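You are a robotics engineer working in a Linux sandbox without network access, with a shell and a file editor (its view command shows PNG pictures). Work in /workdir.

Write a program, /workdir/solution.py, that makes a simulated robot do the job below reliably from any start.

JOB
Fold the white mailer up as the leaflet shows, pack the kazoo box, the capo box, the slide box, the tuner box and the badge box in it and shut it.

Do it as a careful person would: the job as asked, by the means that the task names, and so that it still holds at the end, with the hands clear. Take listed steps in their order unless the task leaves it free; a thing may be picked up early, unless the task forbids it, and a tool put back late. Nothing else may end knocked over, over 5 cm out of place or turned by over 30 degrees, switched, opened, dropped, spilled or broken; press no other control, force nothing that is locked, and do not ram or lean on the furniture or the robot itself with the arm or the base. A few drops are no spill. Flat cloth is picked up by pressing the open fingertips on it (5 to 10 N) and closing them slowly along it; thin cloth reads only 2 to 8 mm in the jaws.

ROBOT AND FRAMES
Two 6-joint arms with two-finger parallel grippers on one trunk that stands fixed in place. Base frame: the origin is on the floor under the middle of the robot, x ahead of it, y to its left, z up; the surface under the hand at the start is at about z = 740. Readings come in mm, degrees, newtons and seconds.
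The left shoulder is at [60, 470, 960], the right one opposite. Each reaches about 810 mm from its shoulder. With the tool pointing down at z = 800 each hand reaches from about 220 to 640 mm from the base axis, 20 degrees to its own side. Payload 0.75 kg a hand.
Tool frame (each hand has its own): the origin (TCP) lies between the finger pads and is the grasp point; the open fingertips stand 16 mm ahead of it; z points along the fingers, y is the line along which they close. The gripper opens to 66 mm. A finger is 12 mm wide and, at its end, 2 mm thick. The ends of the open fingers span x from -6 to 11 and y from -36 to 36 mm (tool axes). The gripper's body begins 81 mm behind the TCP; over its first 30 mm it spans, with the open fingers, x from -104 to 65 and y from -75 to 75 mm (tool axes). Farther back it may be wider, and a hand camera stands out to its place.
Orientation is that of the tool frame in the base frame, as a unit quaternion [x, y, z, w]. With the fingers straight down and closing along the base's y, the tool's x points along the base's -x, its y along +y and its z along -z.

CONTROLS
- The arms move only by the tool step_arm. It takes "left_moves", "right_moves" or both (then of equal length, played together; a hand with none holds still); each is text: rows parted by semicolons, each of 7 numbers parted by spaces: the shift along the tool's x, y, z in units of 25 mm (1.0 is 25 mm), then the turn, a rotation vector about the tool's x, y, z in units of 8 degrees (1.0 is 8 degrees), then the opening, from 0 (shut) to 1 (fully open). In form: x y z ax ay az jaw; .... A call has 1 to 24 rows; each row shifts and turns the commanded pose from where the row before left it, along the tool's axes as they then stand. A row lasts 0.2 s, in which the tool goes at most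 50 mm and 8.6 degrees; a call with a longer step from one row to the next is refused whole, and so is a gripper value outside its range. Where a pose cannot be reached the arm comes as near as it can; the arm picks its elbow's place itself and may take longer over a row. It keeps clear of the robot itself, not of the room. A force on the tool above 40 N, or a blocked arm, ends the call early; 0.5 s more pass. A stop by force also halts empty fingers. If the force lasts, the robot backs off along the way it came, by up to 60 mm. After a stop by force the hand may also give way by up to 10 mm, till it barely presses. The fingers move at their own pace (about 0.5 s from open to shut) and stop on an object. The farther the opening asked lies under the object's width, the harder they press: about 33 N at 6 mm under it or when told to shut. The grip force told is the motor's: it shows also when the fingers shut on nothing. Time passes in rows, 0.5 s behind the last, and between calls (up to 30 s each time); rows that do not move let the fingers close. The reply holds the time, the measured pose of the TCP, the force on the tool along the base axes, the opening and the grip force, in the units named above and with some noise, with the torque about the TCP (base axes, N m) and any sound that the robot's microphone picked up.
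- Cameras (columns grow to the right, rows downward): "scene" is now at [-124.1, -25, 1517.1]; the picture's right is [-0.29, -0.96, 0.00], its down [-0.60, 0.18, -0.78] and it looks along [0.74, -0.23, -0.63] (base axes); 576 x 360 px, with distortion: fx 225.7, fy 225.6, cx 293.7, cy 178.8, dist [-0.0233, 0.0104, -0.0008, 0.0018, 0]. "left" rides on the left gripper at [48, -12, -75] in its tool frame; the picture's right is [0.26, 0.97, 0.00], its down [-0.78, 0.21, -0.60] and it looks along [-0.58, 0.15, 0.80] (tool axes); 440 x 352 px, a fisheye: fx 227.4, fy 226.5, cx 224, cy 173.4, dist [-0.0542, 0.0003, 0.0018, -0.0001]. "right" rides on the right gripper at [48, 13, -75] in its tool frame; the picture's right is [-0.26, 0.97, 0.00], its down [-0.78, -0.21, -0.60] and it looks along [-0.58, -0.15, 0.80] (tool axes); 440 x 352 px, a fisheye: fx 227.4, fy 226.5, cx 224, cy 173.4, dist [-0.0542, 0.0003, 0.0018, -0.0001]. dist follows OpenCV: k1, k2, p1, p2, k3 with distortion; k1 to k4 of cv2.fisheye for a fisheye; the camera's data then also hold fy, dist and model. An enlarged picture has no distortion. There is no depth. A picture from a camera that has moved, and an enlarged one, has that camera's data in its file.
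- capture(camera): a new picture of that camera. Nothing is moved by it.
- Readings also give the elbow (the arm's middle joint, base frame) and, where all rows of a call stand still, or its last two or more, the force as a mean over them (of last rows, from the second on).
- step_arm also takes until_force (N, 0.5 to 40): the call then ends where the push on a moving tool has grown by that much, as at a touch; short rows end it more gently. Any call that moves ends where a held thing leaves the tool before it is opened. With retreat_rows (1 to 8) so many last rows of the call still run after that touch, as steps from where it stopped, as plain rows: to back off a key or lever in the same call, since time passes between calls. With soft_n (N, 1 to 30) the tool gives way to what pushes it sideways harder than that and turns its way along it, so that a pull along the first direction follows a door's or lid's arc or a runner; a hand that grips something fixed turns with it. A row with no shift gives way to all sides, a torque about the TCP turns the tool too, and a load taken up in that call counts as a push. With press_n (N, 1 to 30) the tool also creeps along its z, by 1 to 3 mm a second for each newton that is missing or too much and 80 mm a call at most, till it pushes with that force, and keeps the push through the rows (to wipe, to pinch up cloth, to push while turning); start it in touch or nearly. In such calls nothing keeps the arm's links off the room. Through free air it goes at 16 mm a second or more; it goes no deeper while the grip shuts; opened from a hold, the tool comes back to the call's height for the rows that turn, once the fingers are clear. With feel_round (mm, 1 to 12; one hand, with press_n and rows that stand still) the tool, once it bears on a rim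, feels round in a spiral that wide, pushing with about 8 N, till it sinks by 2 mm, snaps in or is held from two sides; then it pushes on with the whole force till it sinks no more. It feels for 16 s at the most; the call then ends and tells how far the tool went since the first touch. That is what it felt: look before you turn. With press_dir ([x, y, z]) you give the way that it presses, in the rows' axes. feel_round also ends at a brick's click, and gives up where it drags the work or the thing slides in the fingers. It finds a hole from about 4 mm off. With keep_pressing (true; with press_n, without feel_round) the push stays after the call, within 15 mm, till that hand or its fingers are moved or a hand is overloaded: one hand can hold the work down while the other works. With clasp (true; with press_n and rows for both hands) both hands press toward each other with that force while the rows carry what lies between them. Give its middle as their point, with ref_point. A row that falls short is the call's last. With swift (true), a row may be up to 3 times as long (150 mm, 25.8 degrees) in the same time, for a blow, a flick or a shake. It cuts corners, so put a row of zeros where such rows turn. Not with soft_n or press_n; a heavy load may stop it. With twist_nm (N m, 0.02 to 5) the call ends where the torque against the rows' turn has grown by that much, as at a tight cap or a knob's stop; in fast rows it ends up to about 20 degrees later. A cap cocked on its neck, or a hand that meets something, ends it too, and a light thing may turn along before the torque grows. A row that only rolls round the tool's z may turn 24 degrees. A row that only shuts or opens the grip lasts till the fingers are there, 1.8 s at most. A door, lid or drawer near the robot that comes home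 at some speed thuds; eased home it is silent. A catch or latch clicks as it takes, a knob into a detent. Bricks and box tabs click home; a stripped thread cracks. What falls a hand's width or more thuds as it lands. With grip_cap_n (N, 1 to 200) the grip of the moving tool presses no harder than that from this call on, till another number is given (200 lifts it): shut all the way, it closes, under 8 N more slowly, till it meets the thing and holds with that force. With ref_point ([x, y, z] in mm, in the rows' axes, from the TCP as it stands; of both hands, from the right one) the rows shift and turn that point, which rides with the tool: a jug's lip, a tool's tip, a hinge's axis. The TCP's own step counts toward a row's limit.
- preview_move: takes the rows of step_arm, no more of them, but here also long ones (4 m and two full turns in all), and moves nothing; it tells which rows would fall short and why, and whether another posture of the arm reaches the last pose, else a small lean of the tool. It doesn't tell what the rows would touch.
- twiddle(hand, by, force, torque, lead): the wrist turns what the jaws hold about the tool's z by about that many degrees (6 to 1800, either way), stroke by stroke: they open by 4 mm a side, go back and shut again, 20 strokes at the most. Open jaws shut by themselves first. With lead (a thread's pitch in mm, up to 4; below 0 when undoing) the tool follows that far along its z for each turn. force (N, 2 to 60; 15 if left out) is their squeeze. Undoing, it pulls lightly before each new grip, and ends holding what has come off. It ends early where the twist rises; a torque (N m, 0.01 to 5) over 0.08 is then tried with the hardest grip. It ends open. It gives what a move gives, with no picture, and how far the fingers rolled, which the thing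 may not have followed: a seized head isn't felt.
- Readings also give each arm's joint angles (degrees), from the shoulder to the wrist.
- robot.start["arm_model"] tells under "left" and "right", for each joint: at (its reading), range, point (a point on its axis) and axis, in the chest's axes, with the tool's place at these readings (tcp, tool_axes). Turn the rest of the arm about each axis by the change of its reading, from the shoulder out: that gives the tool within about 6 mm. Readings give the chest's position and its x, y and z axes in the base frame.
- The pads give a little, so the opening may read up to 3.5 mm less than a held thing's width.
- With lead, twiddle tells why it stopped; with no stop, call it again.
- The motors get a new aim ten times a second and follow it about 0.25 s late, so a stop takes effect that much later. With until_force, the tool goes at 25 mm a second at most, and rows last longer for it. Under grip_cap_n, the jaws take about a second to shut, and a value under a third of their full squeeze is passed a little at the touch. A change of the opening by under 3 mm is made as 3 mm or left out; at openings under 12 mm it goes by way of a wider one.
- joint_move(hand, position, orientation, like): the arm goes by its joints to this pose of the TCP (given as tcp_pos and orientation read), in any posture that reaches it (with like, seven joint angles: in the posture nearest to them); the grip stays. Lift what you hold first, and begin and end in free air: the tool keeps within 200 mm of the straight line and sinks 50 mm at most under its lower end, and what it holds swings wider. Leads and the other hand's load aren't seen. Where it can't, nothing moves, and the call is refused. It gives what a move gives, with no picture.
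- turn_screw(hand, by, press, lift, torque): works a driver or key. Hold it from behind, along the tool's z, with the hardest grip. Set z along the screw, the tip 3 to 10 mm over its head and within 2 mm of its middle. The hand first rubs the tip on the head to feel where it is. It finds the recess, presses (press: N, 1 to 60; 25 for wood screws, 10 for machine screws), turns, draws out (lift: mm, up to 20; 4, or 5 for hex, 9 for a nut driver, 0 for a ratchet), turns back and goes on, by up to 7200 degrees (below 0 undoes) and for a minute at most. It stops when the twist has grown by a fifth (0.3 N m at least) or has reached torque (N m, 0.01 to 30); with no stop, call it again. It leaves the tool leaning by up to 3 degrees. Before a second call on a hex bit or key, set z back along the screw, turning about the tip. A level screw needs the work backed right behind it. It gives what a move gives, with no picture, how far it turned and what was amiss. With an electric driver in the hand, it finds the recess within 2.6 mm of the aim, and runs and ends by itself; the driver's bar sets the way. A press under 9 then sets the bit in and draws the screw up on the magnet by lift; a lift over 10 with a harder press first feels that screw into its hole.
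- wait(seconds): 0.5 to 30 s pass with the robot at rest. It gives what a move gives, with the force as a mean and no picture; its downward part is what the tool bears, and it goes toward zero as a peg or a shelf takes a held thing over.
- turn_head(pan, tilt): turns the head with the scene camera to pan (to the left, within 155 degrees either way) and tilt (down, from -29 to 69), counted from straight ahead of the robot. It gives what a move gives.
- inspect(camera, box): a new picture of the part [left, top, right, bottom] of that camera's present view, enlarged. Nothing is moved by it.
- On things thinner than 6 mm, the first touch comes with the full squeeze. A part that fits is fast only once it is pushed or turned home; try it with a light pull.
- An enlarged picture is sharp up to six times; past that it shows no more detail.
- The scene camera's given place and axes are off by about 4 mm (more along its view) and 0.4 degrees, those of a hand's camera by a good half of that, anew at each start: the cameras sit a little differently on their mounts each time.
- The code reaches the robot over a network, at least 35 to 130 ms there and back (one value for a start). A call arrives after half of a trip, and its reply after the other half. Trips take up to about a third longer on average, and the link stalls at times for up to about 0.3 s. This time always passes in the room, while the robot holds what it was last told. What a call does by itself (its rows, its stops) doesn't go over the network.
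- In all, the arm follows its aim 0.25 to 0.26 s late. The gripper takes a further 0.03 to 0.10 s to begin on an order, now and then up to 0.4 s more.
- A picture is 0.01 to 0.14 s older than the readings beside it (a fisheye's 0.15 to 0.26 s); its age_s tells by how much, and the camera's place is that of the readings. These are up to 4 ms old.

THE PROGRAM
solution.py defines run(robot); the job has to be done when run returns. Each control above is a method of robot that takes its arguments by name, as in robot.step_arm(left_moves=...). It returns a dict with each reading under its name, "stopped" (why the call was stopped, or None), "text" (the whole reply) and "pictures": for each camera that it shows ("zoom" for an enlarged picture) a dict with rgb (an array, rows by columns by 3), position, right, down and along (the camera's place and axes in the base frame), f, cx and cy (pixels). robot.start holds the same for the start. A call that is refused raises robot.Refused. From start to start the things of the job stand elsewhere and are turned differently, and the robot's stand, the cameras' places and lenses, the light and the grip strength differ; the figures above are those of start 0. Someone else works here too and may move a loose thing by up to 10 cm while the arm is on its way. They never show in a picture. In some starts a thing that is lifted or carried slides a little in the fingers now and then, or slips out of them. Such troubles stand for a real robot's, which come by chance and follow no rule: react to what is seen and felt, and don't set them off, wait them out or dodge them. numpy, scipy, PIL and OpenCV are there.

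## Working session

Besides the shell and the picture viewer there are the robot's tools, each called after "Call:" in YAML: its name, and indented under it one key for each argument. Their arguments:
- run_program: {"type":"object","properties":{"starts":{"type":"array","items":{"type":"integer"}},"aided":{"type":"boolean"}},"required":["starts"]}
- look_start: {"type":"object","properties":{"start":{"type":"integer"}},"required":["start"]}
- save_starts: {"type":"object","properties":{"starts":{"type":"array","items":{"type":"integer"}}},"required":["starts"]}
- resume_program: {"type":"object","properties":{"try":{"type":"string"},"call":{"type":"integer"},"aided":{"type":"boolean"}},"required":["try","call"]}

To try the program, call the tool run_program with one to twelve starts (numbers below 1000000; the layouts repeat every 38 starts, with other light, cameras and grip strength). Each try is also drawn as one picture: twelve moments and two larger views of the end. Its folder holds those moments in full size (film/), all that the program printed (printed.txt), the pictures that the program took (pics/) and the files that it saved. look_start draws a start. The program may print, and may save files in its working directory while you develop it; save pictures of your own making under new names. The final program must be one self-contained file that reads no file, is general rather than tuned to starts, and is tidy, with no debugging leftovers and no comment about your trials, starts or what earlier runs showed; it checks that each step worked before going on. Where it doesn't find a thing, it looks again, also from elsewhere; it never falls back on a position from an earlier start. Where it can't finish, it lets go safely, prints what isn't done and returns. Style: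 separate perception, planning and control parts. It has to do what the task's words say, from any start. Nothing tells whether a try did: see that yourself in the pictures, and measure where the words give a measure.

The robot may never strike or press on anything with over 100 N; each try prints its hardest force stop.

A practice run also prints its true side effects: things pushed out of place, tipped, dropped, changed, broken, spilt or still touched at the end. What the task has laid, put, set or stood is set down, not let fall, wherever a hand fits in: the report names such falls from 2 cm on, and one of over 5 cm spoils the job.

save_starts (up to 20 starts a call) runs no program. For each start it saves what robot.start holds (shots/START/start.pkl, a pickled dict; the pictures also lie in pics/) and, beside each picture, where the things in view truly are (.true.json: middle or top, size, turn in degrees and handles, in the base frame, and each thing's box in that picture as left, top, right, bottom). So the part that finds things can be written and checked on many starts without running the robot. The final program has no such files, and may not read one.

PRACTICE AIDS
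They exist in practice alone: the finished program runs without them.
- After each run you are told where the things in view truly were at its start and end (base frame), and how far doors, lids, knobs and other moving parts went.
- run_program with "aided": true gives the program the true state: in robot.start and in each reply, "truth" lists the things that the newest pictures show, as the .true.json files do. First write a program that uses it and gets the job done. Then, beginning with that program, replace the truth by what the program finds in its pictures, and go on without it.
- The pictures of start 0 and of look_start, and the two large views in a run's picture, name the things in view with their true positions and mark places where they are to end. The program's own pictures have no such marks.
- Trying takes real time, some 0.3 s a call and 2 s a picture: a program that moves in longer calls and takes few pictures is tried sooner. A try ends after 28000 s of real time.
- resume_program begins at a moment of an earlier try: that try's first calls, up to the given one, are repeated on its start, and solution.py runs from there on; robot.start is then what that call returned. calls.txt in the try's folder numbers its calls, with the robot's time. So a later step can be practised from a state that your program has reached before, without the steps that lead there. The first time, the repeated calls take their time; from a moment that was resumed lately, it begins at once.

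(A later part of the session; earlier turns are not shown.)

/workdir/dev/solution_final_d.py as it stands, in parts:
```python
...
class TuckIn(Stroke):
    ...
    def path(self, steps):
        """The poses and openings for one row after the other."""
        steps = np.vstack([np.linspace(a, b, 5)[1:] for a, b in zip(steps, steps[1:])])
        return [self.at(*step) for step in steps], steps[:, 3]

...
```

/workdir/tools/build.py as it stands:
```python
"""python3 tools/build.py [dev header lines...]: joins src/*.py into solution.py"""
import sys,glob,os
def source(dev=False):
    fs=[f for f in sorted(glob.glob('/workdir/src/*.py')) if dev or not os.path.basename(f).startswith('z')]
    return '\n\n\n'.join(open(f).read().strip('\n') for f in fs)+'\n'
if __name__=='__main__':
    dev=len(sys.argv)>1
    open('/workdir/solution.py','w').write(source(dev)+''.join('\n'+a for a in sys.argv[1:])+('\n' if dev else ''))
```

```bash
cd /workdir; d=runs/143_start147; ls $d/pics | grep png | sed -n 1,140p | tr '\n' ' '; echo; awk '{print $1,$2,$4}' $d/calls.txt | sed -n '300,620p' | awk '{printf "%s:%s:%s ", $1,$2,substr($3,1,4)}' | cut -c1-5200
```

```text
000_left.png 000_right.png 000_scene.png 011_scene.png 012_zoom.png 013_zoom.png 017_right.png 021_right.png 024_right.png 028_right.png 031_right.png 035_right.png 040_right.png 044_right.png 048_right.png 052_right.png 055_right.png 059_right.png 063_right.png 069_right.png 073_zoom.png 074_zoom.png 079_left.png 082_left.png 086_left.png 091_left.png 095_left.png 098_left.png 1010_zoom.png 1011_zoom.png 1012_zoom.png 1013_zoom.png 1016_right.png 1020_right.png 1026_zoom.png 1027_zoom.png 102_left.png 1035_zoom.png 1036_zoom.png 1037_zoom.png 1038_zoom.png 1039_zoom.png 1040_zoom.png 1043_left.png 1047_left.png 1060_zoom.png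 1061_zoom.png 1062_zoom.png 1065_right.png 1069_right.png 1075_zoom.png 1076_zoom.png 107_left.png 1086_zoom.png 1087_zoom.png 1088_zoom.png 1089_zoom.png 1090_zoom.png 1092_left.png 1096_left.png 1101_zoom.png 1102_zoom.png 1111_zoom.png 1112_zoom.png 1113_zoom.png 1114_zoom.png 1116_left.png 1120_left.png 112_left.png 1132_zoom.png 1135_right.png 1138_right.png 1143_zoom.png 1144_zoom.png 1152_zoom.png 1153_zoom.png 1154_zoom.png 1155_zoom.png 1156_zoom.png 1157_zoom.png 1158_zoom.png 115_left.png 1161_zoom.png 1162_zoom.png 1179_zoom.png 1180_zoom.png 119_left.png 1204_zoom.png 1205_zoom.png 1206_zoom.png 1207_zoom.png 122_left.png 126_left.png 129_left.png 132_zoom.png 133_zoom.png 135_zoom.png 136_zoom.png 158_zoom.png 159_zoom.png 174_zoom.png 175_zoom.png 188_zoom.png 189_zoom.png 204_zoom.png 205_zoom.png 221_zoom.png 222_zoom.png 236_zoom.png 237_zoom.png 247_zoom.png 248_zoom.png 251_zoom.png 252_zoom.png 273_zoom.png 274_zoom.png 275_right.png 290_zoom.png 291_zoom.png 292_right.png 308_zoom.png 309_zoom.png 310_right.png 324_zoom.png 325_zoom.png 326_right.png 339_zoom.png 340_zoom.png 341_right.png 344_zoom.png 345_zoom.png 357_zoom.png 358_zoom.png 361_zoom.png 362_zoom.png 373_zoom.png 374_zoom.png 375_right.png 388_zoom.png 389_zoom.png 
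300:546.0:step 301:546.1:insp 302:546.2:insp 303:551.7:step 304:552.5:step 305:553.2:step 306:554.6:step 307:556.6:step 308:559.5:step 309:560.2:step 310:561.0:step 311:562.4:step 312:564.2:step 313:564.2:insp 314:564.3:insp 315:572.6:step 316:575.8:step 317:575.9:insp 318:575.9:insp 319:579.4:step 320:583.0:step 321:584.0:step 322:585.0:step 323:585.8:step 324:591.7:step 325:594.5:step 326:599.4:step 327:601.8:step 328:601.9:insp 329:602.0:insp 330:606.8:capt 331:608.0:step 332:609.2:step 333:610.0:step 334:613.5:step 335:614.5:step 336:615.3:step 337:616.3:step 338:621.7:step 339:623.9:step 340:628.3:step 341:630.7:step 342:630.7:insp 343:630.8:insp 344:635.5:capt 345:641.2:step 346:644.2:step 347:644.2:insp 348:644.3:insp 349:650.2:step 350:651.0:step 351:651.7:step 352:653.1:step 353:655.5:step 354:660.9:step 355:666.3:step 356:668.2:step 357:669.6:step 358:671.6:step 359:671.6:insp 360:671.7:insp 361:680.0:step 362:681.2:step 363:681.3:insp 364:681.4:insp 365:685.2:step 366:686.0:step 367:686.8:step 368:688.2:step 369:690.5:step 370:696.0:step 371:701.4:step 372:703.3:step 373:704.7:step 374:706.7:step 375:706.8:insp 376:706.8:insp 377:712.0:step 378:712.0:insp 379:712.1:insp 380:713.9:step 381:714.7:step 382:715.5:step 383:716.8:step 384:719.0:step 385:724.4:step 386:729.8:step 387:732.4:step 388:733.7:step 389:735.7:step 390:735.8:insp 391:735.9:insp 392:742.1:step 393:743.8:step 394:743.9:insp 395:743.9:insp 396:745.7:step 397:746.5:step 398:747.3:step 399:748.6:step 400:751.0:step 401:756.5:step 402:761.9:step 403:764.5:step 404:765.9:step 405:767.9:step 406:768.0:insp 407:768.1:insp 408:774.2:step 409:775.1:step 410:779.1:step 411:780.3:step 412:781.1:step 413:781.9:step 414:783.2:step 415:785.4:step 416:787.8:step 417:790.4:step 418:791.2:step 419:791.9:step 420:795.1:step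 421:800.6:step 422:803.1:step 423:803.2:insp 424:803.3:insp 425:808.9:step 426:811.9:step 427:813.3:step 428:814.1:step 429:815.2:step 430:817.4:step 431:817.5:insp 432:817.5:insp 433:828.2:step 434:828.3:insp 435:828.4:insp 436:835.9:step 437:836.7:step 438:837.5:step 439:842.1:step 440:842.9:join 441:843.7:step 442:846.7:step 443:848.8:step 444:850.2:step 445:851.5:step 446:852.5:step 447:853.2:step 448:854.0:step 449:856.0:step 450:859.5:step 451:861.2:step 452:862.0:join 453:862.8:step 454:863.7:step 455:864.5:step 456:865.3:step 457:867.5:step 458:871.0:step 459:872.3:step 460:873.3:step 461:874.1:step 462:874.9:step 463:876.8:step 464:880.4:step 465:881.9:step 466:882.9:step 467:883.6:step 468:884.4:step 469:886.6:step 470:890.0:step 471:891.4:step 472:892.6:step 473:893.6:step 474:895.8:step 475:901.2:step 476:901.3:insp 477:901.4:insp 478:911.4:step 479:911.4:insp 480:911.5:insp 481:917.7:step 482:922.6:step 483:922.7:insp 484:922.7:insp 485:924.6:step 486:925.9:step 487:928.1:step 488:928.9:step 489:931.1:step 490:931.9:step 491:932.6:step 492:934.4:step 493:937.6:step 494:937.7:insp 495:937.7:insp 496:941.8:step 497:943.0:step 498:944.0:step 499:945.1:step 500:947.3:step 501:947.4:insp 502:947.5:insp 503:956.1:step 504:956.2:insp 505:956.2:insp 506:962.6:step 507:965.5:step 508:970.9:step 509:971.8:step 510:975.8:step 511:975.9:insp 512:976.0:insp 513:985.1:step 514:989.5:step 515:989.5:insp 516:989.6:insp 517:991.2:step 518:992.0:step 519:992.8:step 520:994.2:step 521:996.4:step 522:997.1:step 523:999.3:step 524:1000.1:step 525:1000.9:step 526:1002.7:step 527:1005.0:step 528:1005.1:insp 529:1005.2:insp 530:1011.3:step 531:1012.5:step 532:1013.2:step 533:1014.4:step 534:1016.6:step 535:1016.7:insp 536:1016.7:insp 537:1025.1:step 538:1025.2:insp 539:1025.3:insp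 540:1032.6:step 541:1033.4:step 542:1037.2:step 543:1040.2:step 544:1042.4:step 545:1043.8:step 546:1044.6:step 547:1045.6:step 548:1046.3:step 549:1047.1:step 550:1049.1:step 551:1052.7:step 552:1054.2:step 553:1055.4:step 554:1056.4:step 555:1058.6:step 556:1063.8:step 557:1063.8:insp 558:1063.9:insp 559:1070.6:step 560:1070.7:insp 561:1070.7:insp 562:1072.2:step 563:1073.0:step 564:1073.7:step 565:1075.1:step 566:1077.1:step 567:1079.9:step 568:1080.6:step 569:1081.4:step 570:1082.8:step 571:1084.6:step 572:1084.6:insp 573:1084.7:insp 574:1091.7:step 575:1096.3:step 576:1096.4:insp 577:1096.5:insp 578:1098.7:step 579:1099.5:step 580:1100.7:step 581:1101.4:step 582:1102.2:step 583:1103.0:step 584:1103.7:step 585:1104.5:step 586:1105.5:step 587:1106.3:step 588:1107.0:step 589:1107.9:step 590:1108.7:step 591:1109.5:step 592:1110.2:step 593:1112.2:step 594:1117.6:step 595:1120.6:step 596:1123.0:step 597:1123.1:insp 598:1123.2:insp 599:1123.8:capt 600:1124.9:step 601:1126.7:step 602:1127.5:step 603:1129.2:step 604:1130.0:step 605:1130.8:step 606:1131.6:step 607:1133.6:step 608:1139.0:step 609:1141.9:step 610:1146.3:step 611:1148.7:step 612:1148.8:insp 613:1148.8:insp 614:1149.4:capt 615:1150.6:step 616:1152.2:step 617:1154.8:step 618:1155.5:step 619:1156.4:step 620:1158.4:step 
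```

```bash
cd /workdir; python3 - <<'EOF'
import glob, os, cv2, numpy as np
d='runs/143_start147'
z=sorted(glob.glob(d+'/pics/*_zoom.png'), key=lambda p:int(os.path.basename(p).split('_')[0]))
z=[p for p in z if 455<=int(os.path.basename(p).split('_')[0])<=680]
z=z[::2]
ims=[]
for p in z[:20]:
    i=cv2.resize(cv2.imread(p),(400,250),interpolation=cv2.INTER_AREA)
    cv2.putText(i,os.path.basename(p),(5,18),0,.6,(0,0,255),2); ims.append(i)
while len(ims)%4: ims.append(ims[0]*0)
cv2.imwrite('view/a.png',np.vstack([np.hstack(ims[k:k+4]) for k in range(0,len(ims),4)]))
print(len(z))
EOF
```

```text
21
```

View /workdir/view/a.png

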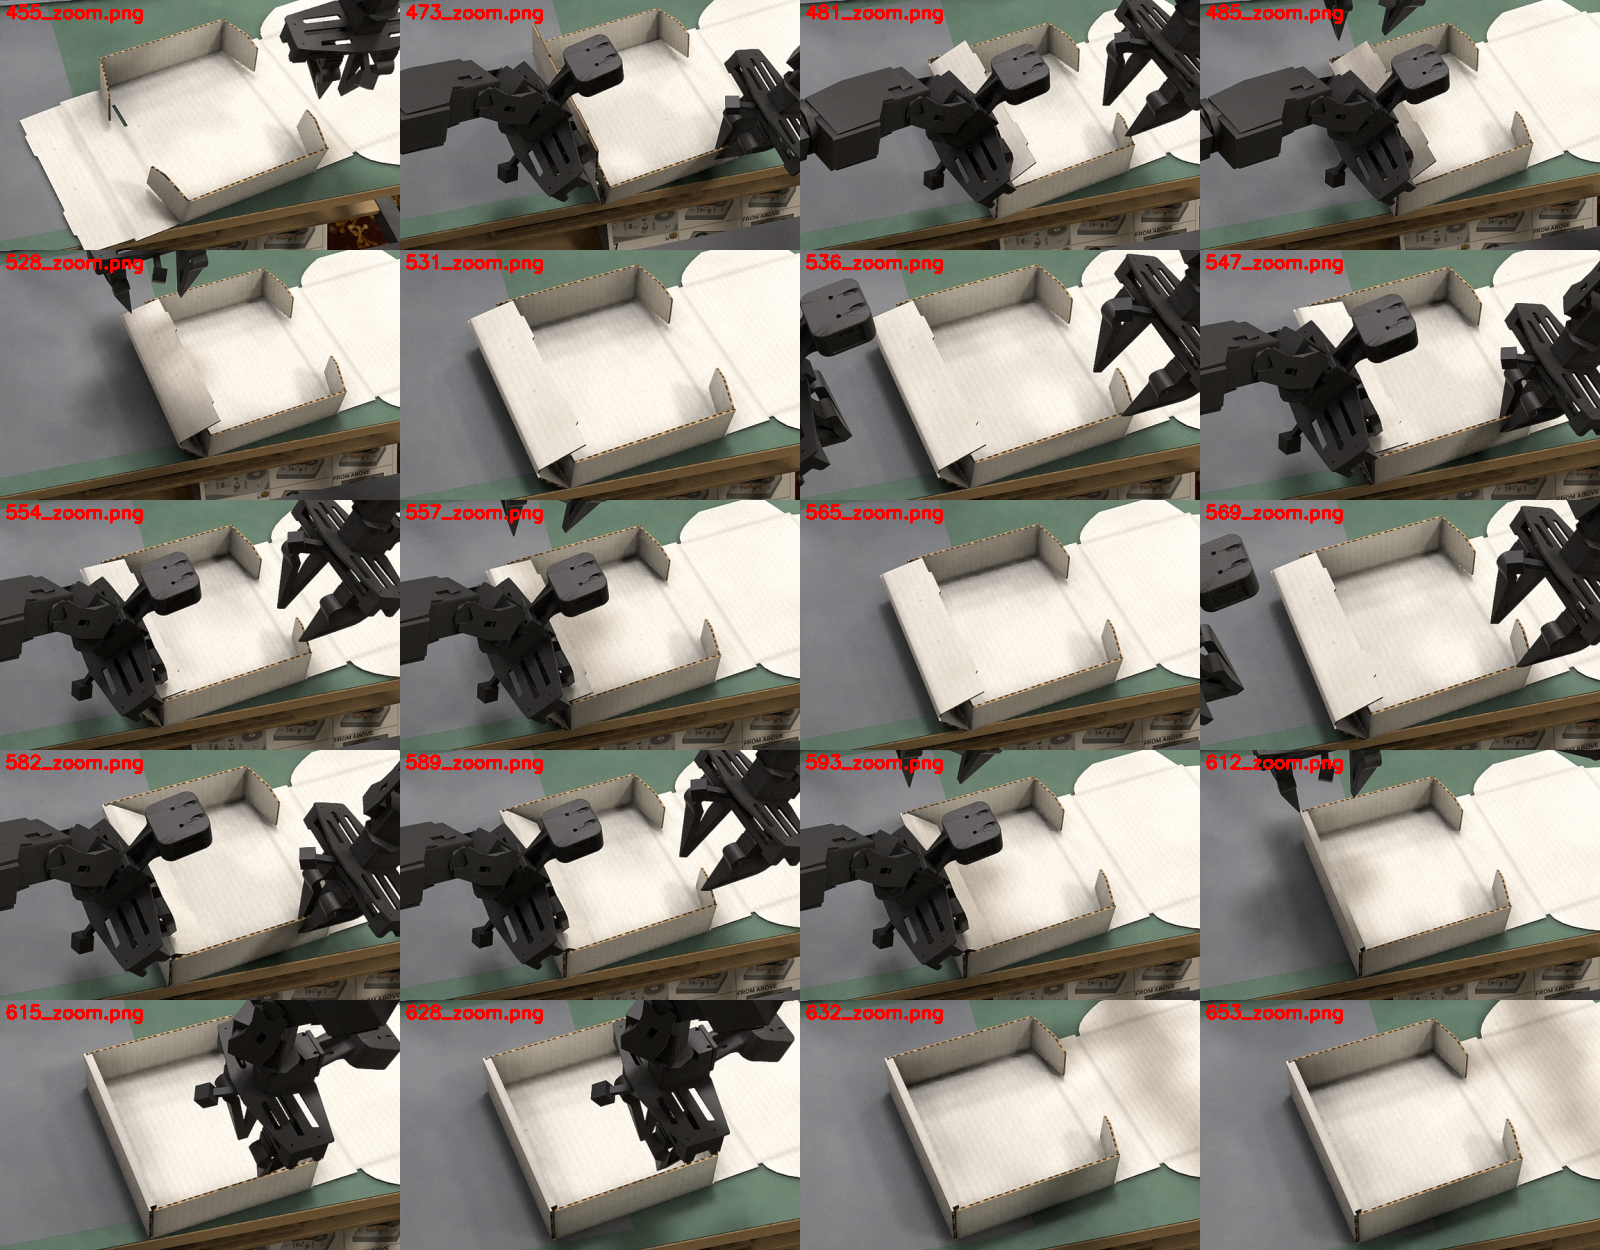

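```bash
cd /workdir; python3 tools/build.py && awk 'length>120' solution.py | wc -l; python3 -m pyflakes solution.py 2>&1 | head; diff dev/solution_final_d.py solution.py; cp solution.py dev/solution_final_e.py; cd tools; export OMP_NUM_THREADS=1 PYTHONPATH=$PYTHONPATH:.; cat dd.sh; timeout 500 ./dd.sh 0 21 2>&1 | tail -12; cd ..; cmp solution.py dev/solution_final_e.py && echo "solution = e"
```

```text
0
python3.13: No module named pyflakes
3054c3054,3058
<         """Plans a transfer and brings its hand over the box, which the hand's camera then measures."""
---
>         """Plans a transfer and brings its hand over the box, which the hand's camera then measures.
> 
>         The two hands may see a box in slightly different places: one that sees it twice in the same place is believed.
>         """
>         sightings = {}
3057,3059c3061,3064
<             self.park(OTHER[transfer.hand])
<             self.failed_grasps.append((transfer.hand, box.pose @ transfer.grasp))
<             self.travel(transfer.hand, transfer.over(box.pose), transfer.opening)
---
>             hand = transfer.hand
>             self.park(OTHER[hand])
>             self.failed_grasps.append((hand, box.pose @ transfer.grasp))
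>             self.travel(hand, transfer.over(box.pose), transfer.opening)
3061,3062c3066,3068
<             planned, box = box, self.locate(box.item, transfer.hand)
<             if box.distance_from(planned) < 7 and abs((box.pose - planned.pose)[2, 3]) < 12:
---
>             planned, box = box, self.locate(box.item, hand)
>             leeway = 19 if hand in sightings and box.distance_from(sightings[hand]) < 5 else 7
>             if box.distance_from(planned) < leeway and abs((box.pose - planned.pose)[2, 3]) < 12:
3063a3070
>             sightings[hand] = box
#!/bin/bash
# dd.sh starts...: dry runs on two cores, one short line each
cd /workdir/tools; A=(); B=(); i=0; for s in "$@"; do if ((i++%2)); then B+=($s); else A+=($s); fi; done
(timeout 560 python3 dry2.py ${A[@]} > /tmp/o1 2>&1 & if ((${#B[@]})); then timeout 560 python3 dry2.py ${B[@]} > /tmp/o2 2>&1; else : > /tmp/o2; fi; wait)
cat /tmp/o1 /tmp/o2 | sed 's/The mailer is folded, packed and shut./ok/' | uniq | awk '{printf "%s ",$0} /rows/{print ""}' | sed 's/  */ /g' | cut -c1-330 | sort -n
0 ok lS35 r35 r12 lS20 r35 l0 r0 l0 r12 l12 r12 rows 5950 calls 581 23s 
21 ok l0 r12 l0 r0 r24 r0 r12 rows 5350 calls 518 18s 
solution = e
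```

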